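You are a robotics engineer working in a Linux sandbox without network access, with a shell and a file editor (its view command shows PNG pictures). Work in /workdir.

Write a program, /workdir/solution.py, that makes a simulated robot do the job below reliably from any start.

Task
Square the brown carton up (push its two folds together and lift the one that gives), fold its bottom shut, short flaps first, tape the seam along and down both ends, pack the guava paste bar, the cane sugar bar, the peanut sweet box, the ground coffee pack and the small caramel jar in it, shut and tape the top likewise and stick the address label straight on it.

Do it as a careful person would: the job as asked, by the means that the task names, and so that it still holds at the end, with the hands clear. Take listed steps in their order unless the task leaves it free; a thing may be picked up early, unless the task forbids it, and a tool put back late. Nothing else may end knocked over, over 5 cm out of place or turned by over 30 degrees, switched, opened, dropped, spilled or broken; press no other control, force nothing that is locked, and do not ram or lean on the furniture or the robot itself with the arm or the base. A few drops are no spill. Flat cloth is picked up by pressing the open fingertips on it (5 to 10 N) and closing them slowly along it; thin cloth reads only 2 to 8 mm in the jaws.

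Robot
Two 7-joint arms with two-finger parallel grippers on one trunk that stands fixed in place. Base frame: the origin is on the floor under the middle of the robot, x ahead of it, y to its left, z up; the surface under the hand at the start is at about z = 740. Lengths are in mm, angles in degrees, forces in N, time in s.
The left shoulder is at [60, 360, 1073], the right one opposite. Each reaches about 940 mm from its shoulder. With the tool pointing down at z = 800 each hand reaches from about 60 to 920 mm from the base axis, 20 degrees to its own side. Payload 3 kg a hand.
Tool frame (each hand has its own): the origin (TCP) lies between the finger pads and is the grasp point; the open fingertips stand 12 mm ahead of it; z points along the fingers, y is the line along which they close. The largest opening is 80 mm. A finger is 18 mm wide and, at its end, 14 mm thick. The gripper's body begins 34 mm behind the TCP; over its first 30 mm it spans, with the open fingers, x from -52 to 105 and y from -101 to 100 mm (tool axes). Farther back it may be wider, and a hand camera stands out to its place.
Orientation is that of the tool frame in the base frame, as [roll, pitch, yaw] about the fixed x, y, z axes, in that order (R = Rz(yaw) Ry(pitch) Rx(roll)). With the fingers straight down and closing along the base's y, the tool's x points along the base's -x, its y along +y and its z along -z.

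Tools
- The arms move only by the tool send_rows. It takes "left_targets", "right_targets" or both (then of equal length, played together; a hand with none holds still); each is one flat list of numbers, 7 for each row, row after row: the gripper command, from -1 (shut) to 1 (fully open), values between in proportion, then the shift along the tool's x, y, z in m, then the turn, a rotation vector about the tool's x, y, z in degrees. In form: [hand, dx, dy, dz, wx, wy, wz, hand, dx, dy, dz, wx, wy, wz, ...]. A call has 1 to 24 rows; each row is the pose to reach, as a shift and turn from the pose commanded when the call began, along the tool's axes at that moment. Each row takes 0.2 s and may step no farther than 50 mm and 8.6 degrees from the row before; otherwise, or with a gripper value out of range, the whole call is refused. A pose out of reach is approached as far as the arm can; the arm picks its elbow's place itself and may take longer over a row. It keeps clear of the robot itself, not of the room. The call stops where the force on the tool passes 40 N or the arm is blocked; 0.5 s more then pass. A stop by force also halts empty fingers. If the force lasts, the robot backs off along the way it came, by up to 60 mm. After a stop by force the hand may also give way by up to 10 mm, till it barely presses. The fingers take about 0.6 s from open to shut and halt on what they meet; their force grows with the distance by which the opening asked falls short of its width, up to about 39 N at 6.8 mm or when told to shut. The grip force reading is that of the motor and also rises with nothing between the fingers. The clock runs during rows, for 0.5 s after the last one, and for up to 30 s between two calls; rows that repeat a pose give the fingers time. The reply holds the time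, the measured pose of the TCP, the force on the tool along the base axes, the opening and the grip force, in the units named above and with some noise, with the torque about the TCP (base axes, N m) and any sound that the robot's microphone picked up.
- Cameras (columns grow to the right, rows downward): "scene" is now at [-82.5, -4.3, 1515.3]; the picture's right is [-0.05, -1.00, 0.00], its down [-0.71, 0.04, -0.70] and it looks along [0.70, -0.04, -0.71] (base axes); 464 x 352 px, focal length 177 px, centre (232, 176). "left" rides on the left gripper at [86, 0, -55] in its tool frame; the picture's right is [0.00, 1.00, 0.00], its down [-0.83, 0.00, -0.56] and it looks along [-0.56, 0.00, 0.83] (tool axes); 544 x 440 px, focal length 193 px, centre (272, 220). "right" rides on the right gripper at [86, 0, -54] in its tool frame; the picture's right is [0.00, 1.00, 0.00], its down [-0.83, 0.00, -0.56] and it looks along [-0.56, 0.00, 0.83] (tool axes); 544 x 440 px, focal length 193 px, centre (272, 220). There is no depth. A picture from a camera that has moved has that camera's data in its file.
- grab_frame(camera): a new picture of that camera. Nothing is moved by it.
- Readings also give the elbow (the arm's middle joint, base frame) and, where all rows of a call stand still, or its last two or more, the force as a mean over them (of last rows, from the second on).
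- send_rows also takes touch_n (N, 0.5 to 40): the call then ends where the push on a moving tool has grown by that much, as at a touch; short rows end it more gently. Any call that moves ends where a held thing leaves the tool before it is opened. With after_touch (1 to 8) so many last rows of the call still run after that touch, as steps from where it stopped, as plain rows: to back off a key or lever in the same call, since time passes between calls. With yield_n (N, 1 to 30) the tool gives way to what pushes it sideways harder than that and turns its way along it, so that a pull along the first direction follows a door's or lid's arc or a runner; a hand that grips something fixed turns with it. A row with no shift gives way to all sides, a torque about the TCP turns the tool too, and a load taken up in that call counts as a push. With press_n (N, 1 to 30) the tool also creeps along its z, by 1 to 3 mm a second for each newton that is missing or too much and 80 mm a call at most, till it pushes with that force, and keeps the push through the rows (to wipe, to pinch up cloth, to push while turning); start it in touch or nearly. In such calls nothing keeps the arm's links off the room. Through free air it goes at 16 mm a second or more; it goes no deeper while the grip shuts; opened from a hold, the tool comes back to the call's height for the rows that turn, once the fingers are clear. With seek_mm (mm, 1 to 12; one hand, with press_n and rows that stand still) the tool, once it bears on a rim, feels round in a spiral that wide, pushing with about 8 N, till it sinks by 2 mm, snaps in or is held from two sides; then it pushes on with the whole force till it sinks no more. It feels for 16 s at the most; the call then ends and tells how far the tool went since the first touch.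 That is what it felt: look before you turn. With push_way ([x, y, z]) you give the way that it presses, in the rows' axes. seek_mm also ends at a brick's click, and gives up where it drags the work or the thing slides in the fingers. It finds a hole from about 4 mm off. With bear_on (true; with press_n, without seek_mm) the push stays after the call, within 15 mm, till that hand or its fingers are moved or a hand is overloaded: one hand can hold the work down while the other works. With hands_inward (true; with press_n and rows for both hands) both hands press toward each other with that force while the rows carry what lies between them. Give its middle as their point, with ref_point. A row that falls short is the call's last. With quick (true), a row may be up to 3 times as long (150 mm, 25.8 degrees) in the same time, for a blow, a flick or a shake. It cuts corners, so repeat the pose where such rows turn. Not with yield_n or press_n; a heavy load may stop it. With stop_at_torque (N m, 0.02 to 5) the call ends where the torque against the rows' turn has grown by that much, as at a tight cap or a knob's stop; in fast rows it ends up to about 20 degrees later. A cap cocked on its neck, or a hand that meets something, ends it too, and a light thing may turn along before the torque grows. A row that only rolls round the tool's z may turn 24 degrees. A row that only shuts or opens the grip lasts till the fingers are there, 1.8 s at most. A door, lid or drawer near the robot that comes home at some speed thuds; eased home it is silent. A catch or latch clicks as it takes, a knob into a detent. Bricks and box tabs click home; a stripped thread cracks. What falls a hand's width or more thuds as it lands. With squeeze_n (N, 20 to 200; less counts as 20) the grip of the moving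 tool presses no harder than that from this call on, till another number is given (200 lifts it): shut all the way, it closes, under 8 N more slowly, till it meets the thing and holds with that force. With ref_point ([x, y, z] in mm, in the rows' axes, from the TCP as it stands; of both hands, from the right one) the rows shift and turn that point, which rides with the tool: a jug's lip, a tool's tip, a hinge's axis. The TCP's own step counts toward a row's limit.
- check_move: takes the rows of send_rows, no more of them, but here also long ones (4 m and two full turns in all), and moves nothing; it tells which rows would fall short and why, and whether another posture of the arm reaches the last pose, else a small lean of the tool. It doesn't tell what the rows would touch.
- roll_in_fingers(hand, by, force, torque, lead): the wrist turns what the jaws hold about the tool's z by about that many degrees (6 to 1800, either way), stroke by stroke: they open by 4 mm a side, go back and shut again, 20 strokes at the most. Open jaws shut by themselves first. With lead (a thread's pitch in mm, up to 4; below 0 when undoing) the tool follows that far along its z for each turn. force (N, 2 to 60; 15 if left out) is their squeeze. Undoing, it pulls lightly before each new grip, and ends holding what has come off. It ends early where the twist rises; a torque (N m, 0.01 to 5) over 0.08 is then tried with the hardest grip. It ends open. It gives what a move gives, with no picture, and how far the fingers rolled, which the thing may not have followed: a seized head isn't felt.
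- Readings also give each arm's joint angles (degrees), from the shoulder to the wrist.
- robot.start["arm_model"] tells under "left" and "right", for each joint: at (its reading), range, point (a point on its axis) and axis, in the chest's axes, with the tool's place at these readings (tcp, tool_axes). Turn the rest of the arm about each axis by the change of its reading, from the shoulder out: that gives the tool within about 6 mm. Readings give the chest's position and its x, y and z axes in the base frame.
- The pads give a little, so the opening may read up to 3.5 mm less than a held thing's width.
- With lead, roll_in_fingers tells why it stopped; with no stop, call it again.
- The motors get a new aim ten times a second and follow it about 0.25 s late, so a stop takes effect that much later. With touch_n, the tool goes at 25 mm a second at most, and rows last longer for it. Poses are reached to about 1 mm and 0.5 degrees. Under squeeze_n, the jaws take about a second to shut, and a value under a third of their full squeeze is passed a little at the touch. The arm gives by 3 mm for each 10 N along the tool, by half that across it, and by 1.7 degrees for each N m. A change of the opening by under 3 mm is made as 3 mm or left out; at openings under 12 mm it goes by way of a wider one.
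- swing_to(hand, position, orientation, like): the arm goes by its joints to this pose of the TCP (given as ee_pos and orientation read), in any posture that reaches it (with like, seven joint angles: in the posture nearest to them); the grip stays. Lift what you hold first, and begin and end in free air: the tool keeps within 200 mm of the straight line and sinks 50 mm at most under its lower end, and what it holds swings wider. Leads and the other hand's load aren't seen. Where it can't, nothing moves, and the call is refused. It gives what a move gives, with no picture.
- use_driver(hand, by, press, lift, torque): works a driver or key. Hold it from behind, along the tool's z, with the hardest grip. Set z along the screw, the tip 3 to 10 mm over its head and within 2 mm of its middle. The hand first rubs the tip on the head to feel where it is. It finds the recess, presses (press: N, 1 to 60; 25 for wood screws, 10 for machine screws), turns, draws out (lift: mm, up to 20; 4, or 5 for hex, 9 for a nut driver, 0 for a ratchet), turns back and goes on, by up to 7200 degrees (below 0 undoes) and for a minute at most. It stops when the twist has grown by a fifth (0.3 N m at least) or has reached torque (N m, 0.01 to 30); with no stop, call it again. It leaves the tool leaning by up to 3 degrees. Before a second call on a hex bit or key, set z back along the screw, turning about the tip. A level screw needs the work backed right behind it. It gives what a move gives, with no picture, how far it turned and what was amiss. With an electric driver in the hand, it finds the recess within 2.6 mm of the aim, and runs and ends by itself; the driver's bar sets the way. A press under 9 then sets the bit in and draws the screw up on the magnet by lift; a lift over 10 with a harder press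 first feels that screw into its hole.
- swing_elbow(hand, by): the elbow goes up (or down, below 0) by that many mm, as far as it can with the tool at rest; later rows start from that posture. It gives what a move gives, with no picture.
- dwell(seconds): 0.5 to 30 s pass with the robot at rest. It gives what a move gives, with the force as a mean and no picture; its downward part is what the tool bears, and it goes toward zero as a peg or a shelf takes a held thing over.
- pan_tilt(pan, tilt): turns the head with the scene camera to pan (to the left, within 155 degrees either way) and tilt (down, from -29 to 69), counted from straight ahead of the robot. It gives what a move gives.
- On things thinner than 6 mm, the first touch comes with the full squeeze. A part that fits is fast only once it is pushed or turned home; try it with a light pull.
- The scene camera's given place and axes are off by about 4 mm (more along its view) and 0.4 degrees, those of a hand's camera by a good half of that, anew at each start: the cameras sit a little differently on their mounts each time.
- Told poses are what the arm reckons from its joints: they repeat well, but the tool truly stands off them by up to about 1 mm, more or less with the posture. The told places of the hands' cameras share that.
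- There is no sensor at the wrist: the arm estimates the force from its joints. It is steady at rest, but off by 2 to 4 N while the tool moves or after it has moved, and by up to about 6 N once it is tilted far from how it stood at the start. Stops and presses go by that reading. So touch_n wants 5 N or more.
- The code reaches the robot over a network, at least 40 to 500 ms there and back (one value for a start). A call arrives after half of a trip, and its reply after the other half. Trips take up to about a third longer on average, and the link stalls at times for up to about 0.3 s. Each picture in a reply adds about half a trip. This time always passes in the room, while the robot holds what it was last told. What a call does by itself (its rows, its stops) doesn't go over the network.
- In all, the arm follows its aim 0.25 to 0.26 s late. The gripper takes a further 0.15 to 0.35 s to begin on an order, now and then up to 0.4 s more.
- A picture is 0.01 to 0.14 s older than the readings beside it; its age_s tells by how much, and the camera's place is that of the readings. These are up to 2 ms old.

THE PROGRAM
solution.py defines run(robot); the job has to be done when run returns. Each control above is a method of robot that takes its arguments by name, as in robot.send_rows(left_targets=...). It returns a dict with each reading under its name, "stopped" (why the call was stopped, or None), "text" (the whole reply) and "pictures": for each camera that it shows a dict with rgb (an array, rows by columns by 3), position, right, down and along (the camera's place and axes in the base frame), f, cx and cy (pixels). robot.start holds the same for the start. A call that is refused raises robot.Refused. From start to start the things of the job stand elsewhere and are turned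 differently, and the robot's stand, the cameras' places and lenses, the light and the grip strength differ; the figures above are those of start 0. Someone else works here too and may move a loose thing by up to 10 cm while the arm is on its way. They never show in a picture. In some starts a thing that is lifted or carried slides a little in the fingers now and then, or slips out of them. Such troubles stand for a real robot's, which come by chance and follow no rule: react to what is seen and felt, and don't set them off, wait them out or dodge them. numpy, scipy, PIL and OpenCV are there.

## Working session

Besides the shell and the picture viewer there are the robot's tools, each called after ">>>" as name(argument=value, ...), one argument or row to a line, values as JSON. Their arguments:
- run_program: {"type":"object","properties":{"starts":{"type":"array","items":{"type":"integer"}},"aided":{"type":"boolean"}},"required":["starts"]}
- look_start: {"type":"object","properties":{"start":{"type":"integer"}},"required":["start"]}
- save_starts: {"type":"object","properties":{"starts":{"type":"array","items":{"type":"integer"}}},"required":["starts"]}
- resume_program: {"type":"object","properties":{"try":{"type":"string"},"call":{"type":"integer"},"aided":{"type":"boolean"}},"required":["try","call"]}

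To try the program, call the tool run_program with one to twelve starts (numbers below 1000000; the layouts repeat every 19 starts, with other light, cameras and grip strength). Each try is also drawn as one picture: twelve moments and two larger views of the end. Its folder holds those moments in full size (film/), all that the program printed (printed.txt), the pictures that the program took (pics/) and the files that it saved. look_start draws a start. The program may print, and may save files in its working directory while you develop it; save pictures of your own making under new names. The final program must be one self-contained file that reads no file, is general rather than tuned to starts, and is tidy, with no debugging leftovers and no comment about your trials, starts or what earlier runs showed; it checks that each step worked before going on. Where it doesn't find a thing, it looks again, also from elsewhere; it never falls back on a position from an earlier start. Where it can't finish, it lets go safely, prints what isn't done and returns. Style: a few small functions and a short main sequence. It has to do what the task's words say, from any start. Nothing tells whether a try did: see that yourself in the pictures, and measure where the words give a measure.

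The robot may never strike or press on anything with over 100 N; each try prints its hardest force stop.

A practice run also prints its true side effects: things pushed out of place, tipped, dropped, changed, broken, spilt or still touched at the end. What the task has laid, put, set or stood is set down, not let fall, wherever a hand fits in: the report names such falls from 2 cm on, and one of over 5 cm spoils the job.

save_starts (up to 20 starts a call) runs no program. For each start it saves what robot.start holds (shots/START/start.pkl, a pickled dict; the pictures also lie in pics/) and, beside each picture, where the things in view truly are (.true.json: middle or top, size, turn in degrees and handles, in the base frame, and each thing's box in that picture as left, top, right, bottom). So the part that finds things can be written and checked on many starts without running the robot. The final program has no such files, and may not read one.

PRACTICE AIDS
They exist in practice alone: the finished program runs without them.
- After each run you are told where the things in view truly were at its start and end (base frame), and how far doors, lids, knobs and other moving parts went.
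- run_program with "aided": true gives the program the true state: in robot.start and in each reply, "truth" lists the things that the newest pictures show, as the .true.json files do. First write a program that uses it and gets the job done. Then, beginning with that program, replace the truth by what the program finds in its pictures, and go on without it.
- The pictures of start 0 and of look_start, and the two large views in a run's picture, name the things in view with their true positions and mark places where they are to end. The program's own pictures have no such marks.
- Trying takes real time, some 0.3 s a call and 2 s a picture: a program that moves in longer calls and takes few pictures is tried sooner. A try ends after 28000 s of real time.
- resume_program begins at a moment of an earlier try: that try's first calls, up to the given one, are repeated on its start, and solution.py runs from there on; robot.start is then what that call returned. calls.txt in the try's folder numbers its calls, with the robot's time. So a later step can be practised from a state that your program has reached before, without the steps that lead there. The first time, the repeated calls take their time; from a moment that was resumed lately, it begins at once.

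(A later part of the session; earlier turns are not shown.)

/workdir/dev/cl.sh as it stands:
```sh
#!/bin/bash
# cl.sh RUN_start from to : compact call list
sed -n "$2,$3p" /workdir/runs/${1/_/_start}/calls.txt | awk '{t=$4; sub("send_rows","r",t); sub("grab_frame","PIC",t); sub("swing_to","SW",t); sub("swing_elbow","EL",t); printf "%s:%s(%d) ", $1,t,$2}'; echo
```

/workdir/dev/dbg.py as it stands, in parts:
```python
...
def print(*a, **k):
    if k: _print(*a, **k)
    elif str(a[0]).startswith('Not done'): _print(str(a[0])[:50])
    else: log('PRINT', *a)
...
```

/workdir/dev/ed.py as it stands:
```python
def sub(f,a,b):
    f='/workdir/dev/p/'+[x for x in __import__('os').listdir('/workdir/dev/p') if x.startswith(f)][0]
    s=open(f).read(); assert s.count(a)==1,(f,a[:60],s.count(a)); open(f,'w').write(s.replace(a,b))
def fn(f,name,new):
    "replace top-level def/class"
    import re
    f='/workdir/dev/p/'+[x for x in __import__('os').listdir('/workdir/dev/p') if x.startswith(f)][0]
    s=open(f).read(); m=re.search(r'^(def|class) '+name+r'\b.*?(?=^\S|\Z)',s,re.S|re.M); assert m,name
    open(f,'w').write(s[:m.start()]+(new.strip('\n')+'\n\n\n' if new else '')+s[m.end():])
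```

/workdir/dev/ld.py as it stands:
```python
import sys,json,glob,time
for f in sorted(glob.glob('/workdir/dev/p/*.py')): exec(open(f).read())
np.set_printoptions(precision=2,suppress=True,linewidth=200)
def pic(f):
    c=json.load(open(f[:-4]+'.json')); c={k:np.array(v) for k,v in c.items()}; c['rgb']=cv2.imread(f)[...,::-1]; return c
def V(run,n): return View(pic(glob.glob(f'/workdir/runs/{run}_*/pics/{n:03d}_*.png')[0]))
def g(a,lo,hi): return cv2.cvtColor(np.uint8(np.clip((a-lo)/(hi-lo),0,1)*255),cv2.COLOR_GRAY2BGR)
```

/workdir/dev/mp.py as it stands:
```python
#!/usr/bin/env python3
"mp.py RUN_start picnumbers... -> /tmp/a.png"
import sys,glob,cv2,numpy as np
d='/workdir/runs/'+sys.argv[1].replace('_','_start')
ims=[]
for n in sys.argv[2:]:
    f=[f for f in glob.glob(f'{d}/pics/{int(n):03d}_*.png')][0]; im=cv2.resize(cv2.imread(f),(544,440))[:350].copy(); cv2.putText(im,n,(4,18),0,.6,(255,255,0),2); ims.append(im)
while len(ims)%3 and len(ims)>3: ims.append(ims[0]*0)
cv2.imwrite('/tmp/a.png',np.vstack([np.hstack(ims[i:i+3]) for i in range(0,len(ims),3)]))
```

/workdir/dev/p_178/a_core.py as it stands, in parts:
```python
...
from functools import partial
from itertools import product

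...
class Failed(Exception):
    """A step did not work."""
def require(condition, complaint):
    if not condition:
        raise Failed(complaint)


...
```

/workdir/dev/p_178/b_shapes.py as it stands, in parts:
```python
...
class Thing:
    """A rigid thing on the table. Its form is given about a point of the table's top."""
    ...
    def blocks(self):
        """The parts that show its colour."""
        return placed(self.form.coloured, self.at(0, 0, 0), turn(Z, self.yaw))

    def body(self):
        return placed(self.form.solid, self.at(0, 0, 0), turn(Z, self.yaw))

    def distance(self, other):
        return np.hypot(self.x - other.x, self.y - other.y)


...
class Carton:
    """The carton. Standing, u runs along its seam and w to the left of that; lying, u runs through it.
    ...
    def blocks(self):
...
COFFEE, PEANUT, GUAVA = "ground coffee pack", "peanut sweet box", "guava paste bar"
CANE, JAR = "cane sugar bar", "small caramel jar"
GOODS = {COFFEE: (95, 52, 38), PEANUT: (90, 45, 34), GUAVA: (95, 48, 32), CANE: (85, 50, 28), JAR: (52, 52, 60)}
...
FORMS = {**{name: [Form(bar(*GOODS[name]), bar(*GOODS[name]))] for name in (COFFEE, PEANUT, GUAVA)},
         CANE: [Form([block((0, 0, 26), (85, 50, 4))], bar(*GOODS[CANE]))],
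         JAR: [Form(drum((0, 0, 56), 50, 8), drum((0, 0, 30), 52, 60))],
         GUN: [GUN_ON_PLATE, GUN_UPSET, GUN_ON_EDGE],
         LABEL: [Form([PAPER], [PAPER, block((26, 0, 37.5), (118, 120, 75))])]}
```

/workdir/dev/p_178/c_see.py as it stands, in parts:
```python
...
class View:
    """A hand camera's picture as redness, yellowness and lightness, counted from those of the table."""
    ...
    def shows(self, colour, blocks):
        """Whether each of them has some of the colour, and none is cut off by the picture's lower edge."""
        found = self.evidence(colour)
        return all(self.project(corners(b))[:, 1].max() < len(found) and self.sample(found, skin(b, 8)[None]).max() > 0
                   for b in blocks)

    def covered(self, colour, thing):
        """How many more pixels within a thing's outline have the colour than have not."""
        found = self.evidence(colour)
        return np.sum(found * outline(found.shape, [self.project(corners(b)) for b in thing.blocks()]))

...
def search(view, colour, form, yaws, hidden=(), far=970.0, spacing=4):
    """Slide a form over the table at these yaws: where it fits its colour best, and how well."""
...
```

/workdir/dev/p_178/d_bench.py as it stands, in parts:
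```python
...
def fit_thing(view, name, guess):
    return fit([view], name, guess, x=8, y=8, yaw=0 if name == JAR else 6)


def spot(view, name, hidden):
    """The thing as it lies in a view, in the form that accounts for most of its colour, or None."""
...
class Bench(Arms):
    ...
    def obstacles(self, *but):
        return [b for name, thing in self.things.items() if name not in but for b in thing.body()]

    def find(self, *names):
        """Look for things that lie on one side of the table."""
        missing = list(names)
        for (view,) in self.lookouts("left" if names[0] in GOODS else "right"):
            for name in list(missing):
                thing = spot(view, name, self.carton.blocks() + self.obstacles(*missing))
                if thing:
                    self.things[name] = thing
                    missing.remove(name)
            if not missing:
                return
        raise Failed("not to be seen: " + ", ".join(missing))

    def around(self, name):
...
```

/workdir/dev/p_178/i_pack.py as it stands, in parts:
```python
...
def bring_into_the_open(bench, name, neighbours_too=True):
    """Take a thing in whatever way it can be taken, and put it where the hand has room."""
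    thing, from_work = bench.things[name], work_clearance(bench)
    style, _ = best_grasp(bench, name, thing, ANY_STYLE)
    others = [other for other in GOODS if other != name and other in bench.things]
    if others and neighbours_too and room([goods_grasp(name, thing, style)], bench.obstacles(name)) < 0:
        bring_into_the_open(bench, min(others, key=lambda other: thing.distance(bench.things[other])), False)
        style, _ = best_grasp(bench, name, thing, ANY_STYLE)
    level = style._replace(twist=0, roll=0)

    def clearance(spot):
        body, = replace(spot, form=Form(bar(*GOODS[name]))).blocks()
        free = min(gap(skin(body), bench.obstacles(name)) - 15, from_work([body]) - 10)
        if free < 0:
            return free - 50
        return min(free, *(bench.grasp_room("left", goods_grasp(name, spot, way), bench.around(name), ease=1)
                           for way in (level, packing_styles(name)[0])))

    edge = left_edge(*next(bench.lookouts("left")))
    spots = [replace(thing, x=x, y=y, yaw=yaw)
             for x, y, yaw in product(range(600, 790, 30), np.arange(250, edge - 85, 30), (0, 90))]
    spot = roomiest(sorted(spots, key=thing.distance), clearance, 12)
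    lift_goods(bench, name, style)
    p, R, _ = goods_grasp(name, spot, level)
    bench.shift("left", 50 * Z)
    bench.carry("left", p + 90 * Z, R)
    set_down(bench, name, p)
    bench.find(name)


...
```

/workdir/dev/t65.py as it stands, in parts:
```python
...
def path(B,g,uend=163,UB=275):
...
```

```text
truly, at the end (base frame, mm): brown carton middle [563.0, -83.0, 792.0], turned 133.0 degrees; address label middle [594.0, -49.0, 845.0], turned -136.0 degrees; red tape gun middle [722.0, -315.0, 769.0], turned 3.0 degrees; brown carton left top flap middle [679.0, -81.0, 839.0], turned to 89.9 degrees (shut 90.0, open 0.0); label feeder middle [721.0, -485.0, 777.0], turned -90.0 degrees; brown carton front top flap middle [594.0, -54.0, 843.0], turned to 90.1 degrees (shut 90.0, open 0.0); brown carton left wall middle [709.0, -112.0, 792.0], turned to 89.5 degrees (shut 90.0, open 0.0); brown carton right top flap middle [572.0, 34.0, 839.0], turned to 89.9 degrees (shut 90.0, open 0.0); brown carton right wall middle [542.0, 66.0, 792.0], turned to 89.5 degrees (shut 90.0, open 0.0); brown carton back top flap middle [657.0, 7.0, 843.0], turned to 90.0 degrees (shut 90.0, open 0.0); brown carton back wall middle [688.0, 37.0, 792.0], turned to 90.5 degrees (shut 90.0, open 0.0)
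truly, parts that move: brown carton back bottom flap turns from 90 (shut) to 0 (open) degrees: 0 at the start, -92.1 to 90.3 on the way, 90 at the end; brown carton back wall turns from 90 (shut) to 0 (open) degrees: 178 at the start, 45 to 178 on the way, 90.5 at the end; brown carton right bottom flap turns from 90 (shut) to 0 (open) degrees: -0 at the start, -0 to 123.6 on the way, 89.7 at the end; brown carton back top flap turns from 90 (shut) to 0 (open) degrees: 0 at the start, -110.3 to 90.3 on the way, 90 at the end; brown carton front bottom flap turns from 90 (shut) to 0 (open) degrees: 0 at the start, -109.7 to 90.3 on the way, 90 at the end; brown carton left bottom flap turns from 90 (shut) to 0 (open) degrees: 0 at the start, 0 to 128.1 on the way, 89.7 at the end; brown carton left wall turns from 90 (shut) to 0 (open) degrees: 2 at the start, 2 to 135 on the way, 89.5 at the end; brown carton front top flap turns from 90 (shut) to 0 (open) degrees: 0 at the start, -89.7 to 90.3 on the way, 90.1 at the end

start 229: the program ran to its end; ended at 1127 s after 574 calls; force stops 0; side effects: none; picture: runs/179_start229/film.png
truly, at the start (base frame, mm): brown carton middle [677.0, 43.0, 742.0], turned -84.0 degrees; guava paste bar middle [700.0, 299.0, 756.0], turned 13.0 degrees; brown carton inside top [632.0, 38.0, 828.0], turned -84.0 degrees; cane sugar bar middle [581.0, 307.0, 754.0], turned 30.0 degrees; peanut sweet box middle [703.0, 540.0, 757.0], turned 98.0 degrees; ground coffee pack middle [857.0, 242.0, 759.0], turned 94.0 degrees; small caramel jar middle [581.0, 513.0, 770.0], turned -90.0 degrees; address label middle [728.0, -510.0, 815.0], turned -105.0 degrees; brown carton back bottom flap middle [600.0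, -136.0, 752.0], turned to 0.0 degrees (shut 90.0, open 0.0); brown carton front bottom flap middle [583.0, 33.0, 742.0], turned to 0.0 degrees (shut 90.0, open 0.0); brown carton left bottom flap middle [584.0, 69.0, 749.0], turned to 0.0 degrees (shut 90.0, open 0.0)
truly, at the end (base frame, mm): brown carton middle [561.0, -81.0, 792.0], turned 136.0 degrees; address label middle [590.0, -44.0, 845.0], turned -134.0 degrees; brown carton left top flap middle [675.0, -73.0, 839.0], turned to 89.9 degrees (shut 90.0, open 0.0); brown carton front top flap middle [592.0, -51.0, 843.0], turned to 90.1 degrees (shut 90.0, open 0.0); red tape gun middle [800.0, -304.0, 769.0], turned -6.0 degrees; brown carton left wall middle [707.0, -102.0, 792.0], turned to 87.9 degrees (shut 90.0, open 0.0); brown carton right top flap middle [565.0, 39.0, 839.0], turned to 89.9 degrees (shut 90.0, open 0.0); label feeder middle [754.0, -517.0, 777.0], turned -105.0 degrees; brown carton back top flap middle [648.0, 16.0, 843.0], turned to 90.0 degrees (shut 90.0, open 0.0); brown carton right wall middle [533.0, 68.0, 792.0], turned to 87.9 degrees (shut 90.0, open 0.0); brown carton back wall middle [679.0, 47.0, 792.0], turned to 92.1 degrees (shut 90.0, open 0.0)
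truly, parts that move: brown carton back bottom flap turns from 90 (shut) to 0 (open) degrees: 0 at the start, -89.7 to 90.3 on the way, 90 at the end; brown carton front bottom flap turns from 90 (shut) to 0 (open) degrees: 0 at the start, -108.9 to 90.3 on the way, 90 at the end; brown carton left bottom flap turns from 90 (shut) to 0 (open) degrees: 0 at the start, 0 to 126.8 on the way, 89.7 at the end; brown carton left wall turns from 90 (shut) to 0 (open) degrees: 2 at the start, 2 to 135 on the way, 87.9 at the end; brown carton back wall turns from 90 (shut) to 0 (open) degrees: 178 at the start, 45 to 178 on the way, 92.1 at the end; brown carton back top flap turns from 90 (shut) to 0 (open) degrees: 0 at the start, -109.3 to 90.3 on the way, 90 at the end; brown carton right bottom flap turns from 90 (shut) to 0 (open) degrees: -0 at the start, -0 to 123.9 on the way, 89.7 at the end; brown carton right wall turns from 90 (shut) to 0 (open) degrees: 2 at the start, 2 to 135 on the way, 87.9 at the end
Trouble at 'pack the peanut sweet box': the fingers have missed
Trouble at 'tape the top': it slipped out of the fingers
Trouble at 'tape the top': it slipped out of the fingers

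start 235: the program ran to its end; ended at 1175 s after 552 calls; force stops 0; side effects: none; picture: runs/179_start235/film.png
truly, at the start (base frame, mm): guava paste bar middle [609.0, 428.0, 756.0], turned 155.0 degrees; brown carton inside top [680.0, 166.0, 828.0], turned -99.0 degrees; cane sugar bar middle [720.0, 357.0, 754.0], turned -85.0 degrees; peanut sweet box middle [840.0, 366.0, 757.0], turned -103.0 degrees; ground coffee pack middle [904.0, 495.0, 759.0], turned -53.0 degrees; small caramel jar middle [737.0, 530.0, 770.0], turned -31.0 degrees; address label middle [705.0, -370.0, 815.0], turned -115.0 degrees; brown carton back wall middle [698.0, -9.0, 752.0], turned to 178.0 degrees (shut 90.0, open 0.0); brown carton back bottom flap middle [605.0, 5.0, 752.0], turned to 0.0 degrees (shut 90.0, open 0.0); brown carton back top flap middle [790.0, -23.0, 752.0], turned to 0.0 degrees (shut 90.0, open 0.0); red tape gun middle [751.0, -200.0, 769.0], turned -8.0 degrees; brown carton front bottom flap middle [631.0, 173.0, 742.0], turned to 0.0 degrees (shut 90.0, open 0.0); brown carton front top flap middle [816.0, 144.0, 742.0], turned to 0.0 degrees (shut 90.0, open 0.0); brown carton left wall middle [729.0, 194.0, 749.0], turned to 2.0 degrees (shut 90.0, open 0.0); brown carton left bottom flap middle [640.0, 207.0, 749.0], turned to 0.0 degrees (shut 90.0, open 0.0); brown carton left top flap middle [818.0, 180.0, 749.0], turned to 0.0 degrees (shut 90.0, open 0.0)
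truly, at the end (base frame, mm): brown carton middle [568.0, -15.0, 792.0], turned 139.0 degrees; address label middle [596.0, 31.0, 845.0], turned -131.0 degrees; label feeder middle [729.0, -381.0, 777.0], turned -115.0 degrees; brown carton right top flap middle [564.0, 106.0, 839.0], turned to 89.9 degrees (shut 90.0, open 0.0); brown carton back top flap middle [649.0, 88.0, 843.0], turned to 90.1 degrees (shut 90.0, open 0.0); brown carton right wall middle [530.0, 133.0, 792.0], turned to 87.7 degrees (shut 90.0, open 0.0); brown carton back wall middle [677.0, 121.0, 792.0], turned to 92.3 degrees (shut 90.0, open 0.0); red tape gun middle [750.0, -201.0, 769.0], turned -9.0 degrees; brown carton front top flap middle [597.0, 18.0, 843.0], turned to 90.1 degrees (shut 90.0, open 0.0); brown carton left top flap middle [681.0, 0.0, 839.0], turned to 89.9 degrees (shut 90.0, open 0.0); brown carton left wall middle [715.0, -26.0, 792.0], turned to 87.7 degrees (shut 90.0, open 0.0)
truly, parts that move: brown carton back wall turns from 90 (shut) to 0 (open) degrees: 178 at the start, 45 to 178 on the way, 92.3 at the end; brown carton back bottom flap turns from 90 (shut) to 0 (open) degrees: 0 at the start, -89.6 to 90.3 on the way, 90 at the end; brown carton back top flap turns from 90 (shut) to 0 (open) degrees: 0 at the start, -108.9 to 90.3 on the way, 90.1 at the end; brown carton front bottom flap turns from 90 (shut) to 0 (open) degrees: 0 at the start, -109.4 to 90.3 on the way, 90 at the end; brown carton front top flap turns from 90 (shut) to 0 (open) degrees: 0 at the start, -89.9 to 90.3 on the way, 90.1 at the end; brown carton left wall turns from 90 (shut) to 0 (open) degrees: 2 at the start, 2 to 135 on the way, 87.7 at the end; brown carton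 left bottom flap turns from 90 (shut) to 0 (open) degrees: 0 at the start, 0 to 123.8 on the way, 89.7 at the end; brown carton left top flap turns from 90 (shut) to 0 (open) degrees: 0 at the start, -99.1 to 124.9 on the way, 89.9 at the end
Trouble at 'make room': something is in the way of the fingers

start 239: the program ran to its end; ended at 1007 s after 492 calls; force stops 0; side effects: none; picture: runs/179_start239/film.png
truly, at the start (base frame, mm): guava paste bar middle [605.0, 365.0, 756.0], turned 52.0 degrees; brown carton inside top [699.0, 56.0, 828.0], turned -93.0 degrees; cane sugar bar middle [720.0, 366.0, 754.0], turned -170.0 degrees; peanut sweet box middle [710.0, 478.0, 757.0], turned 5.0 degrees; ground coffee pack middle [904.0, 438.0, 759.0], turned -96.0 degrees; small caramel jar middle [844.0, 301.0, 770.0], turned 30.0 degrees; address label middle [737.0, -493.0, 815.0], turned -110.0 degrees; brown carton left bottom flap middle [656.0, 93.0, 749.0], turned to 0.0 degrees (shut 90.0, open 0.0); brown carton back bottom flap middle [640.0, -111.0, 752.0], turned to 0.0 degrees (shut 90.0, open 0.0); brown carton front bottom flap middle [650.0, 59.0, 742.0], turned to 0.0 degrees (shut 90.0, open 0.0)
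truly, at the end (base frame, mm): brown carton middle [563.0, -83.0, 792.0], turned 135.0 degrees; address label middle [595.0, -44.0, 845.0], turned -134.0 degrees; red tape gun middle [750.0, -322.0, 769.0], turned -13.0 degrees; brown carton left top flap middle [676.0, -76.0, 839.0], turned to 89.9 degrees (shut 90.0, open 0.0); brown carton front top flap middle [593.0, -52.0, 843.0], turned to 90.1 degrees (shut 90.0, open 0.0); brown carton left wall middle [708.0, -105.0, 792.0], turned to 87.8 degrees (shut 90.0, open 0.0); label feeder middle [761.0, -502.0, 777.0], turned -110.0 degrees; brown carton right top flap middle [567.0, 38.0, 839.0], turned to 89.9 degrees (shut 90.0, open 0.0); brown carton back top flap middle [650.0, 14.0, 843.0], turned to 90.1 degrees (shut 90.0, open 0.0); brown carton right wall middle [536.0, 67.0, 792.0], turned to 87.8 degrees (shut 90.0, open 0.0); brown carton back wall middle [681.0, 45.0, 792.0], turned to 92.2 degrees (shut 90.0, open 0.0)
truly, parts that move: brown carton left bottom flap turns from 90 (shut) to 0 (open) degrees: 0 at the start, 0 to 123.7 on the way, 89.7 at the end; brown carton back bottom flap turns from 90 (shut) to 0 (open) degrees: 0 at the start, -89.4 to 90.3 on the way, 90 at the end; brown carton front bottom flap turns from 90 (shut) to 0 (open) degrees: 0 at the start, -108.6 to 90.3 on the way, 90 at the end; brown carton left wall turns from 90 (shut) to 0 (open) degrees: 2 at the start, 2 to 135 on the way, 87.8 at the end; brown carton back wall turns from 90 (shut) to 0 (open) degrees: 178 at the start, 45 to 178 on the way, 92.2 at the end; brown carton left top flap turns from 90 (shut) to 0 (open) degrees: 0 at the start, -99.3 to 125.5 on the way, 89.9 at the end; brown carton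 front top flap turns from 90 (shut) to 0 (open) degrees: 0 at the start, -89.8 to 90.3 on the way, 90.1 at the end; brown carton back top flap turns from 90 (shut) to 0 (open) degrees: 0 at the start, -109.5 to 90.3 on the way, 90.1 at the end
```

```bash
cd /workdir/dev; ls ../runs/179_start215/pics | grep png | sed -n 24,44p | tr '\n' ' '; echo; ls ../runs/179_start221/pics | grep png | tail -16 | tr '\n' ' '; echo; ls ../runs/179_start213/pics | grep png | tail -64 | head -30| tr '\n' ' '; echo; for s in 213 217; do grep -n "" ../runs/179_start$s/calls.txt | wc -l; done; cat ver.py
```

```text
142_right.png 144_right.png 149_right.png 205_left.png 206_right.png 207_left.png 208_right.png 210_left.png 224_left.png 225_right.png 228_right.png 232_right.png 287_left.png 288_right.png 289_left.png 290_right.png 292_left.png 306_left.png 307_right.png 309_right.png 314_right.png 
528_left.png 529_right.png 532_left.png 533_right.png 535_left.png 537_left.png 540_left.png 543_left.png 560_left.png 561_right.png 564_left.png 565_right.png 567_left.png 569_left.png 572_left.png 575_left.png 
258_right.png 261_left.png 262_right.png 264_left.png 267_left.png 282_left.png 283_right.png 285_left.png 289_left.png 311_left.png 312_right.png 315_left.png 316_right.png 318_left.png 321_left.png 323_left.png 326_left.png 343_left.png 344_right.png 347_left.png 348_right.png 350_left.png 352_left.png 354_left.png 357_left.png 361_left.png 384_left.png 385_right.png 388_left.png 389_right.png 
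462
577
#!/usr/bin/env python3
"ver.py RUN [first last] -> /tmp/v.png: per start bottom ends, contents, top ends, label"
import sys,glob,json,cv2,numpy as np
rows=[]; ds=sorted(glob.glob(f'/workdir/runs/{sys.argv[1]}_start*'))
if len(sys.argv)>2: ds=ds[int(sys.argv[2]):int(sys.argv[3])]
for d in ds:
    fs=sorted((f for f in glob.glob(d+'/pics/*.png') if 'scene' not in f),key=lambda f:int(f.split('/')[-1].split('_')[0]))
    C=[json.load(open(f[:-4]+'.json')) for f in fs]
    def last(test,before=None):
        k=[i for i,(f,c) in enumerate(zip(fs,C)) if test(f,np.array(c['position']),np.array(c['along'])) and (before is None or i<before)]
        return k[-1] if k else None
    def end(h,z): return last(lambda f,p,a: h in f and abs(p[2]-z)<9 and abs(a[0])>.25 and abs(a[1])>.25 and a[0]*a[1]<0 and (a[0]>0)==(h=='left') and abs(p[1])<260)
    b=[end('left',1074),end('right',1074)]; t=[end('left',990),end('right',990)]
    hov=last(lambda f,p,a:'left' in f and p[2]<1005 and p[1]>90,t[0])
    lab=last(lambda f,p,a:'right' in f and 1015<p[2]<1060 and abs(p[1])<200)
    ims=[]
    for k,crop in zip(b+[None if hov is None else hov+1]+t+[lab],((40,300,110,430),)*2+((60,290,130,413),)+((40,300,110,430),)*2+((20,280,110,430),)):
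        im=np.zeros((220,270,3),np.uint8) if k is None or k>=len(fs) else cv2.resize(cv2.imread(fs[k])[crop[0]:crop[1],crop[2]:crop[3]],(270,220),interpolation=cv2.INTER_AREA)
        ims.append(im)
    r=np.hstack(ims); cv2.putText(r,d.split('start')[1],(4,18),0,.6,(255,255,255),2); rows.append(r)
cv2.imwrite('/tmp/v.png',np.vstack(rows))
```

```bash
cd /workdir/dev && ./mp.py 179_215 205 206 207 208 210 292; cp /tmp/a.png /tmp/a1.png; ./mp.py 179_221 535 537 540 543 569 572; cp /tmp/a.png /tmp/a2.png; ./cl.sh 179_213 245 300 | fold -w 200;  ./cl.sh 179_217 345 440 | fold -w 200; ls ../runs/179_start217/pics | grep png | tail -70 | head -32| tr '\n' ' '
```

```text
245:r(591) 246:r(593) 247:r(596) 248:r(597) 249:r(599) 250:SW(604) 251:r(607) 252:r(608) 253:r(610) 254:r(613) 255:r(614) 256:r(616) 257:SW(620) 258:r(622) 259:r(625) 260:r(627) 261:r(630) 262:SW(634)
 263:SW(638) 264:SW(641) 265:PIC(641) 266:PIC(642) 267:SW(645) 268:SW(646) 269:PIC(646) 270:PIC(647) 271:SW(651) 272:PIC(651) 273:SW(654) 274:PIC(654) 275:SW(657) 276:PIC(658) 277:SW(691) 278:PIC(691)
 279:SW(703) 280:r(705) 281:r(707) 282:r(709) 283:r(711) 284:r(713) 285:SW(717) 286:r(719) 287:r(721) 288:r(724) 289:r(728) 290:SW(733) 291:SW(736) 292:SW(740) 293:PIC(740) 294:PIC(741) 295:SW(743) 29
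6:SW(745) 297:PIC(745) 298:PIC(746) 299:SW(750) 300:PIC(750) 
345:r(727) 346:r(728) 347:r(729) 348:SW(734) 349:r(736) 350:r(736) 351:r(740) 352:r(741) 353:r(743) 354:r(744) 355:SW(747) 356:PIC(748) 357:SW(750) 358:r(752) 359:PIC(752) 360:r(753) 361:r(755) 362:r(
757) 363:r(759) 364:r(760) 365:SW(762) 366:r(764) 367:r(765) 368:r(768) 369:r(770) 370:r(772) 371:SW(774) 372:SW(775) 373:PIC(775) 374:PIC(775) 375:SW(779) 376:PIC(779) 377:SW(782) 378:r(784) 379:PIC(
784) 380:r(785) 381:r(787) 382:r(789) 383:r(791) 384:r(792) 385:SW(794) 386:r(796) 387:r(798) 388:r(799) 389:r(801) 390:SW(804) 391:r(806) 392:r(808) 393:r(810) 394:r(811) 395:SW(814) 396:SW(816) 397:
SW(819) 398:PIC(820) 399:PIC(820) 400:SW(823) 401:SW(823) 402:PIC(823) 403:PIC(824) 404:SW(827) 405:PIC(827) 406:SW(829) 407:PIC(829) 408:SW(831) 409:PIC(831) 410:SW(833) 411:PIC(834) 412:r(835) 413:r
(837) 414:r(838) 415:r(840) 416:SW(843) 417:r(845) 418:r(847) 419:r(848) 420:r(851) 421:SW(853) 422:SW(856) 423:SW(859) 424:PIC(859) 425:PIC(859) 426:SW(861) 427:SW(862) 428:PIC(862) 429:PIC(862) 430:
SW(865) 431:PIC(865) 432:SW(867) 433:PIC(867) 434:SW(869) 435:PIC(869) 436:SW(871) 437:PIC(871) 438:r(873) 439:r(875) 440:r(876) 
352_left.png 364_left.png 368_left.png 382_left.png 383_right.png 385_left.png 386_left.png 390_left.png 405_left.png 408_left.png 423_left.png 424_right.png 426_left.png 429_left.png 449_left.png 450_right.png 453_left.png 454_right.png 456_left.png 458_left.png 460_left.png 462_left.png 476_left.png 477_right.png 480_left.png 481_right.png 483_left.png 485_left.png 487_left.png 489_left.png 503_left.png 504_right.png 
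```

View /tmp/a1.png

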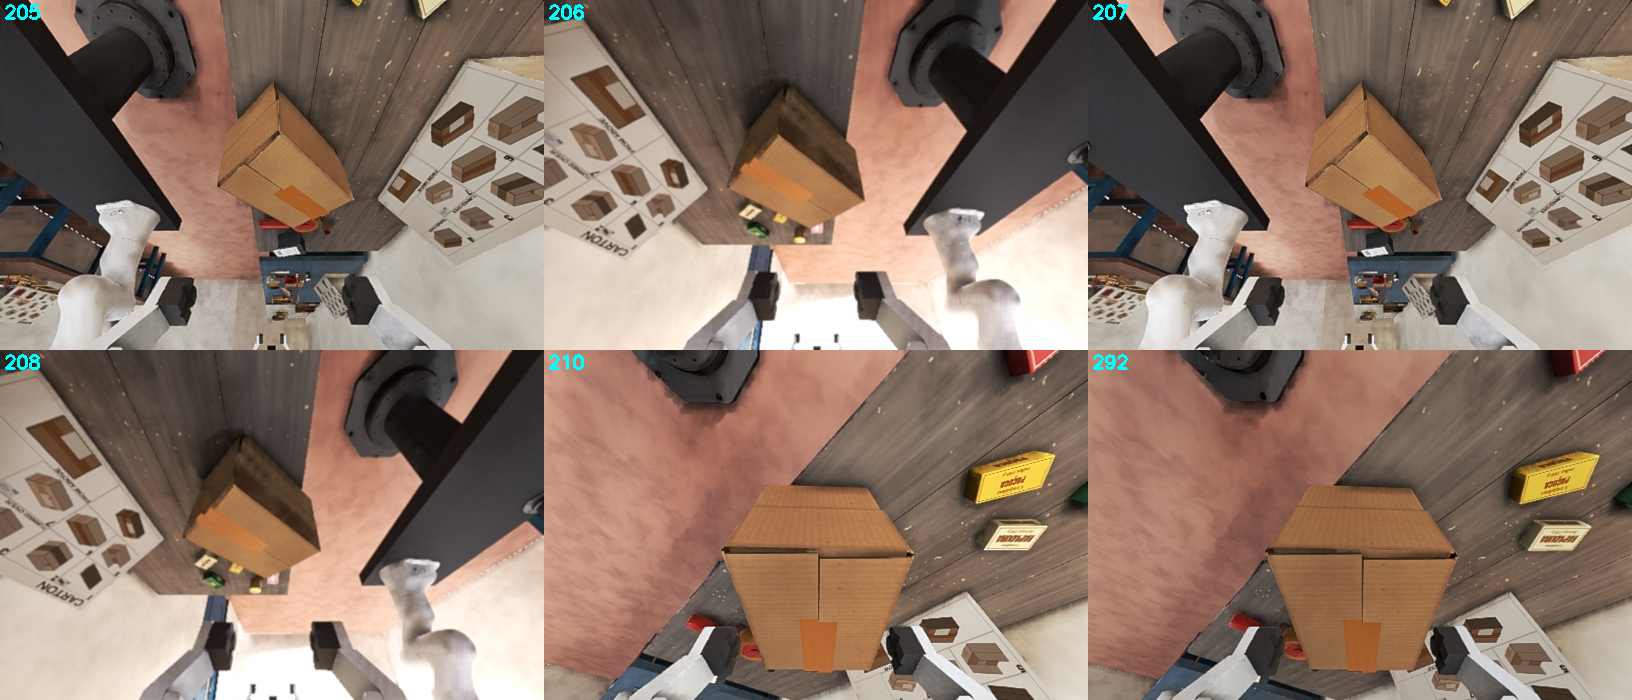

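View /tmp/a2.png

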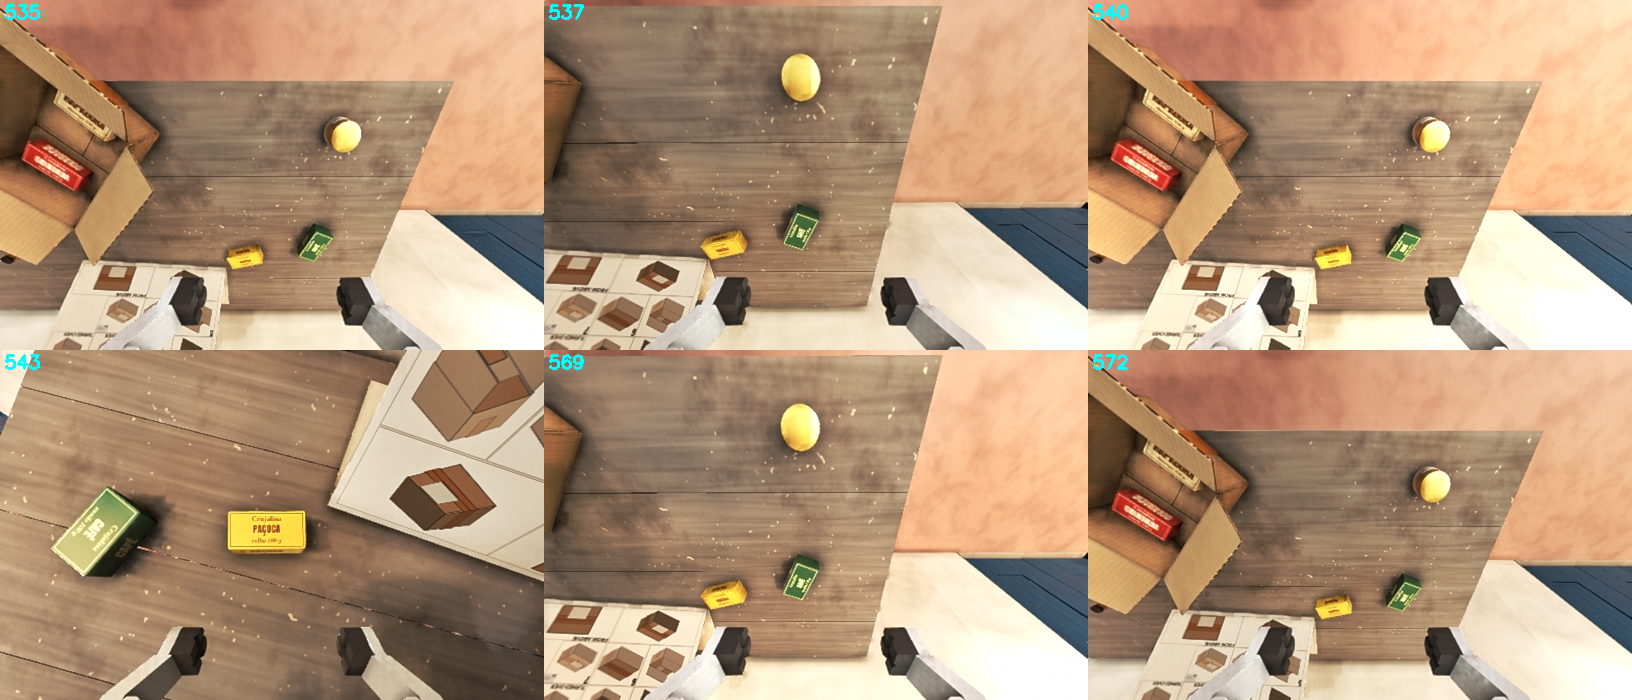

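```bash
cd /workdir/dev && cat > t77.py <<'E'
from ld import *
cof=Thing(875,444,156,FORMS[COFFEE][0]); jar=Thing(601,459,0,FORMS[JAR][0])
true=Thing(928,256,-74,FORMS[PEANUT][0])
for n in (535,537,540,543):
    v=View(pic(f'../runs/179_start221/pics/{n:03d}_left.png')); t=spot(v,PEANUT,cof.body()+jar.body())
    print(n, t and (t.x,t.y,t.yaw,fit_thing(v,PEANUT,t)[1],v.covered(PEANUT,t)))
    for g in (true,replace(true,yaw=16)):
        a,s=fit_thing(v,PEANUT,g); print('   ',a.x,a.y,a.yaw,round(s,2),v.covered(PEANUT,a),v.shows(PEANUT,a.blocks()))
    print('   search',search(v,PEANUT,FORMS[PEANUT][0],range(-90,90,10),cof.body()+jar.body(),v.picture['position'][0]+440)[0].yaw)
E
python t77.py; ./cl.sh 179_215 120 185 | fold -w 200; ./cl.sh 179_228 128 185 | fold -w 200; ./mp.py 179_215 149 232 $(ls ../runs/179_start215/pics | grep png | tail -3 | cut -d_ -f1) 289
```

```text
535 None
    935.5 256 -75.5 0.98 655.25134 False
    935.5 256 104.5 0.98 655.25134 False
   search 0
537 (np.float64(932.0), np.float64(256.25), -74.625, 0.9628047468866459, np.float32(894.737))
    931.75 256.25 -74.1875 0.96 897.0709 True
    931.75 256.25 105.8125 0.96 897.0709 True
   search -60
540 None
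    934.0 258.0 -74.0 0.98 664.8623 False
    934.0 258.0 106.0 0.98 664.8623 False
   search 0
543 (np.float64(927.0), np.float64(258.0), -74.875, 0.961042190148139, np.float32(3152.4043))
    927.0 258.5 -74.5625 0.96 3094.1826 True
    927.0 258.5 105.4375 0.96 3094.1826 True
   search -70
120:r(244) 121:r(246) 122:r(247) 123:r(248) 124:r(254) 125:EL(256) 126:r(259) 127:SW(260) 128:EL(261) 129:r(264) 130:r(265) 131:r(268) 132:r(269) 133:r(271) 134:r(273) 135:r(277) 136:EL(280) 137:r(281
) 138:EL(282) 139:r(284) 140:r(286) 141:r(289) 142:r(291) 143:r(293) 144:r(297) 145:r(298) 146:r(300) 147:r(305) 148:r(311) 149:r(311) 150:r(315) 151:r(320) 152:r(321) 153:r(322) 154:r(323) 155:r(323)
 156:r(324) 157:r(327) 158:r(331) 159:r(333) 160:r(334) 161:r(340) 162:r(342) 163:r(345) 164:r(347) 165:SW(349) 166:SW(353) 167:PIC(353) 168:PIC(353) 169:PIC(354) 170:PIC(354) 171:SW(356) 172:PIC(356)
 173:r(358) 174:r(360) 175:r(361) 176:r(363) 177:SW(366) 178:r(367) 179:r(369) 180:r(371) 181:r(374) 182:SW(376) 183:SW(379) 184:SW(382) 185:PIC(382) 
128:PIC(257) 129:r(258) 130:r(261) 131:r(263) 132:r(265) 133:r(266) 134:r(272) 135:EL(272) 136:r(276) 137:EL(277) 138:r(280) 139:r(282) 140:r(284) 141:r(286) 142:r(288) 143:r(290) 144:r(294) 145:EL(29
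6) 146:r(297) 147:EL(299) 148:r(301) 149:r(303) 150:r(306) 151:r(308) 152:r(309) 153:r(314) 154:r(315) 155:r(317) 156:r(322) 157:r(327) 158:r(328) 159:r(332) 160:r(337) 161:r(338) 162:r(339) 163:r(341
) 164:r(345) 165:r(347) 166:r(348) 167:r(353) 168:r(355) 169:r(358) 170:r(360) 171:SW(362) 172:SW(366) 173:PIC(366) 174:PIC(366) 175:PIC(367) 176:PIC(367) 177:SW(369) 178:PIC(370) 179:SW(371) 180:PIC(
371) 181:SW(373) 182:SW(375) 183:r(377) 184:r(378) 185:r(379) 
```

View /tmp/a.png

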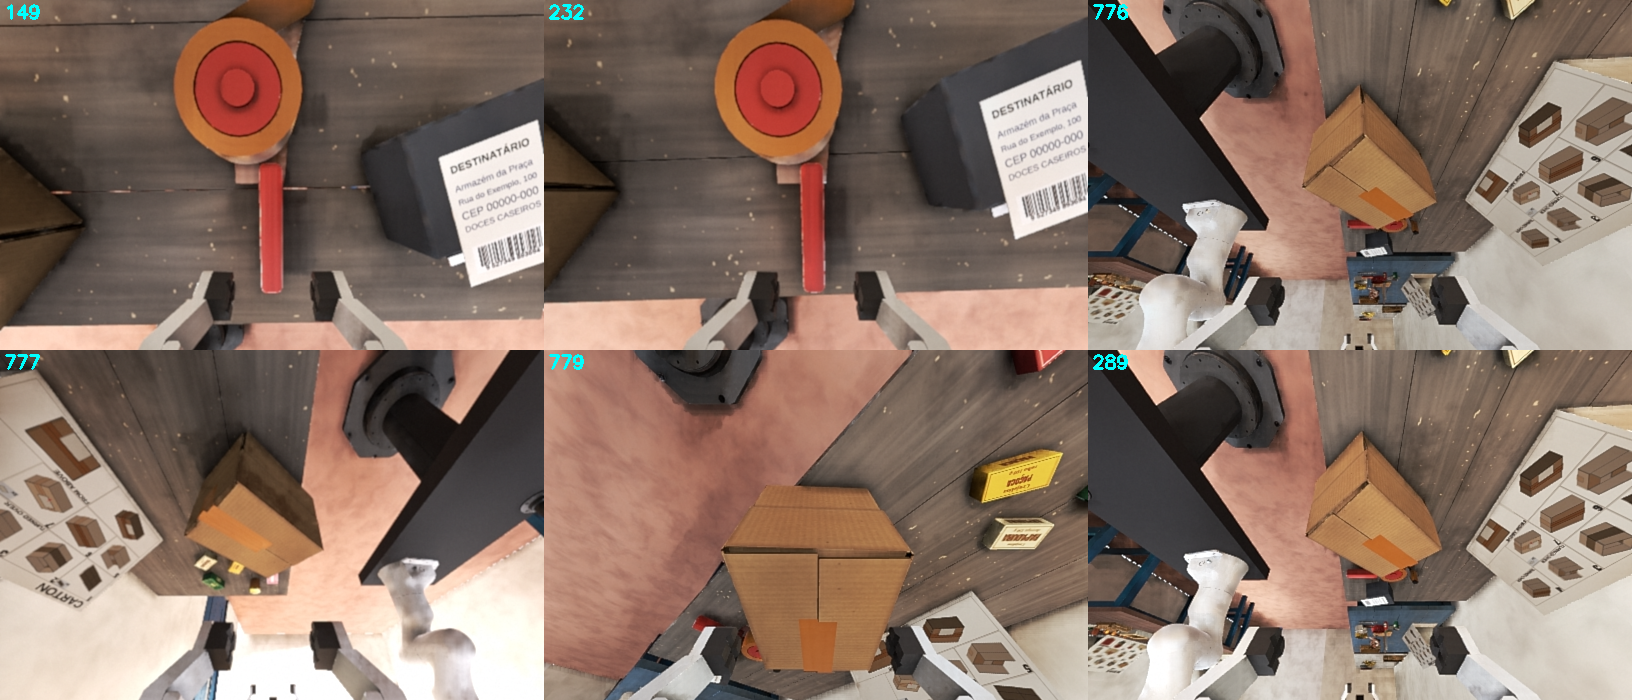

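View /workdir/runs/179_start215/film.png

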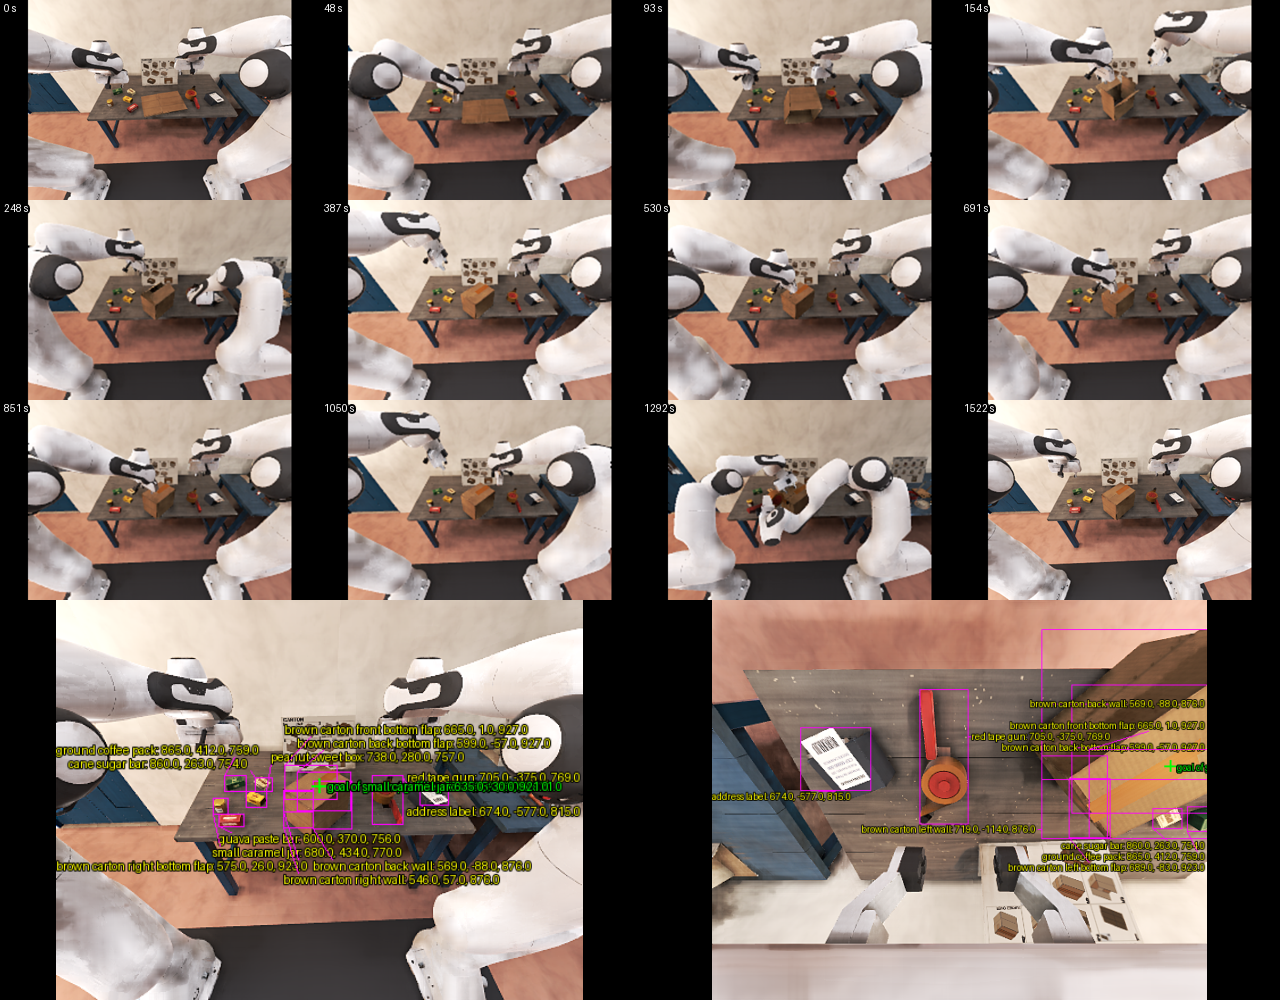

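```bash
cd /workdir/dev && ls ../runs/179_start221/pics | grep png | head -14 | tr '\n' ' '; ls ../runs/179_start221/pics | grep png | grep left | sed -n 14,40p | tr '\n' ' '; cat > t78.py <<'E'
from ld import *
import pickle
P=pic('../runs/179_start221/pics/543_left.png')
R=np.column_stack([P['right'],P['down'],P['along']])@np.array([[0,1,0],[-.83,0,-.56],[-.56,0,.83]])
tcp=P['position']-R@(86,0,-55); print(tcp, tcp+130*R[:,2], R)
fs=sorted(glob.glob('../runs/179_start221/pics/*_left.png'))
things={}; missing=list(GOODS)
for f in fs[2:6]:
    v=View(pic(f)); print(f[-12:],v.picture['position'])
    for name in list(missing):
        t=spot(v,name,Carton(686,30,14,'lying',2).blocks()+[b for n,t in things.items() for b in t.body()])
        if t: things[name]=t; missing.remove(name); print('  ',name,t.x,t.y,t.yaw)
E
python t78.py
```

```text
000_left.png 000_right.png 000_scene.png 003_left.png 004_right.png 005_right.png 006_left.png 009_left.png 012_left.png 013_right.png 022_left.png 023_right.png 059_left.png 060_right.png 221_left.png 225_left.png 252_left.png 264_left.png 272_left.png 281_left.png 285_left.png 288_left.png 291_left.png 306_left.png 309_left.png 312_left.png 327_left.png 330_left.png 332_left.png 335_left.png 338_left.png 341_left.png 359_left.png 363_left.png 366_left.png 368_left.png 371_left.png 374_left.png 377_left.png 380_left.png 398_left.png [835.12 227.87 896.91] [912.51 248.49 794.3 ] [[ 0.76  0.26  0.6 ]
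 [ 0.21 -0.97  0.16]
 [ 0.62  0.   -0.79]]
006_left.png [ 533.3  330.5 1154.4]
   ground coffee pack 878.75 446.0 -22.6875
   guava paste bar 608.75 309.5 -78.125
   cane sugar bar 775.75 335.0 -76.625
   small caramel jar 888.75 282.0 0
009_left.png [ 613.8  479.9 1114.5]
   peanut sweet box 932.5 256.5 106.4375
012_left.png [ 534.3  331.4 1153.6]
022_left.png [ 534.   330.6 1154.8]
```

```bash
cd /workdir/dev && grep -h -B3 "left the tool" ../runs/1[0-6]*/log.txt | grep -E "left the tool" | grep " l\[" | awk '{print $3,$4,$5,$6}' | sort | cut -c1-80; cat > t79.py <<'E'
import glob,re,json,os
for r in sorted(glob.glob('../runs/1[5-7]*_start*')):
    if os.path.exists(r+'/log.txt') or not os.path.exists(r+'/printed.txt'): continue
    s=[l[12:-1].split("':")[0] for l in open(r+'/printed.txt') if 'slipped' in l]
    if s: print(os.path.basename(r), s)
E
python t79.py | cut -c1-160
cat > e2.py <<'E'
from ed import *
sub('a_',"from itertools import product","from itertools import product, tee")
sub('d_','''        """Look for things that lie on one side of the table."""
        missing = list(names)
        for (view,) in self.lookouts("left" if names[0] in GOODS else "right"):
            for name in list(missing):
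                thing = spot(view, name, self.carton.blocks() + self.obstacles(*missing))
                if thing:
                    self.things[name] = thing
                    missing.remove(name)
            if not missing:
                return
        raise Failed("not to be seen: " + ", ".join(missing))
''','''        """Look for things that lie on one side of the table. What is found cannot be taken for a later one."""
        lookouts = self.lookouts("left" if names[0] in GOODS else "right")
        for number, (name, views) in enumerate(zip(names, tee(lookouts, len(names)))):
            hidden = self.carton.blocks() + self.obstacles(*names[number:])
            thing = next(filter(None, (spot(view, name, hidden) for (view,) in views)), None)
            require(thing, f"the {name} is not to be seen")
            self.things[name] = thing
''')
sub('i_','''        bring_into_the_open(bench, min(others, key=lambda other: thing.distance(bench.things[other])), False)
''','''        neighbour = min(others, key=lambda other: thing.distance(bench.things[other]))
        bench.find(neighbour)
        bring_into_the_open(bench, neighbour, False)
''')
E
PYTHONPATH=. python e2.py; ./cl.sh 179_215 95 122; cat > t73.py <<'E'
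from ld import *
fs=[f for f in sorted(glob.glob('../runs/179_start215/pics/*.png')) if 100<int(f.split('/')[-1][:3])<150]; print([f[-13:] for f in fs])
v=View(pic('../runs/179_start215/pics/210_left.png'))
P=v.picture
def onz(P,c,r,z):
    d=P['along']+ (c-P['cx'])/P['f']*P['right']+(r-P['cy'])/P['f']*P['down']; return P['position']+d*(z-P['position'][2])/d[2]
a,b=onz(P,818-544,620-350,929),onz(P,818-544,553-350,929); print(a,b,np.linalg.norm(a-b))
E
python t73.py
```

```text
bring_into_the_open>carry l[627 301 859]
bring_into_the_open>carry l[801 209 960]
bring_into_the_open>lift_goods l[737 369 814]
bring_into_the_open>lift_goods l[829 301 816]
bring_into_the_open>lift_goods l[888 257 807]
let_go l[770 415 976]
let_go l[778 420 800]
let_go>withdraw l[934 244 868]
pack l[576 309 930]
pack l[644 141 995]
pack l[768 334 924]
pack l[800 137 959]
pack l[820 275 920]
pack>bring_into_the_open l[868 469 860]
pack>bring_into_the_open l[934 246 860]
pack>lift_goods l[629 422 811]
pack>lift_goods l[699 369 813]
pack>lift_goods l[699 402 808]
pack>lift_goods l[870 240 811]
shift_carton>carry_between l[691 191 917]
shift_carton>carry_between l[708 93 917]
shift_carton>carry_between l[709 93 916]
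turn_over>carry_between l[696 144 917]
159_start170 ['pack the cane sugar bar']
159_start171 ['pack the cane sugar bar']
159_start175 ['tape the top']
159_start176 ['pack the guava paste bar', 'pack the cane sugar bar']
166_start182 ['pack the cane sugar bar']
166_start183 ['pack the small caramel jar']
166_start188 ['pack the guava paste bar']
166_start192 ['make room', 'turn the carton over']
166_start195 ['pack the peanut sweet box']
170_start189 ['pack the ground coffee pack', 'tape the top']
170_start190 ['pack the cane sugar bar', 'pack the cane sugar bar']
170_start207 ['tape the top']
170_start211 ['turn the carton over', 'lay the label on it']
177_start200 ['make room', 'pack the cane sugar bar']
177_start204 ['pack the cane sugar bar', 'pack the peanut sweet box']
177_start209 ['tape the bottom']
177_start210 ['pack the small caramel jar']
177_start230 ['pack the ground coffee pack']
179_start208 ['make room']
179_start213 ['pack the cane sugar bar']
179_start217 ['pack the peanut sweet box', 'pack the small caramel jar']
179_start229 ['tape the top', 'tape the top']
95:SW(180) 96:r(181) 97:r(183) 98:r(185) 99:r(190) 100:r(192) 101:r(195) 102:r(196) 103:r(198) 104:r(203) 105:r(205) 106:r(207) 107:dwell(218) 108:r(221) 109:SW(223) 110:SW(225) 111:PIC(225) 112:PIC(225) 113:SW(229) 114:PIC(229) 115:SW(234) 116:SW(239) 117:r(241) 118:PIC(241) 119:r(242) 120:r(244) 121:r(246) 122:r(247) 
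['/102_left.png', '103_right.png', '/118_left.png', '119_right.png', '/141_left.png', '142_right.png', '144_right.png', '149_right.png']
[621.97  -9.52 929.  ] [550.44  59.75 929.  ] 99.57248141546722
```

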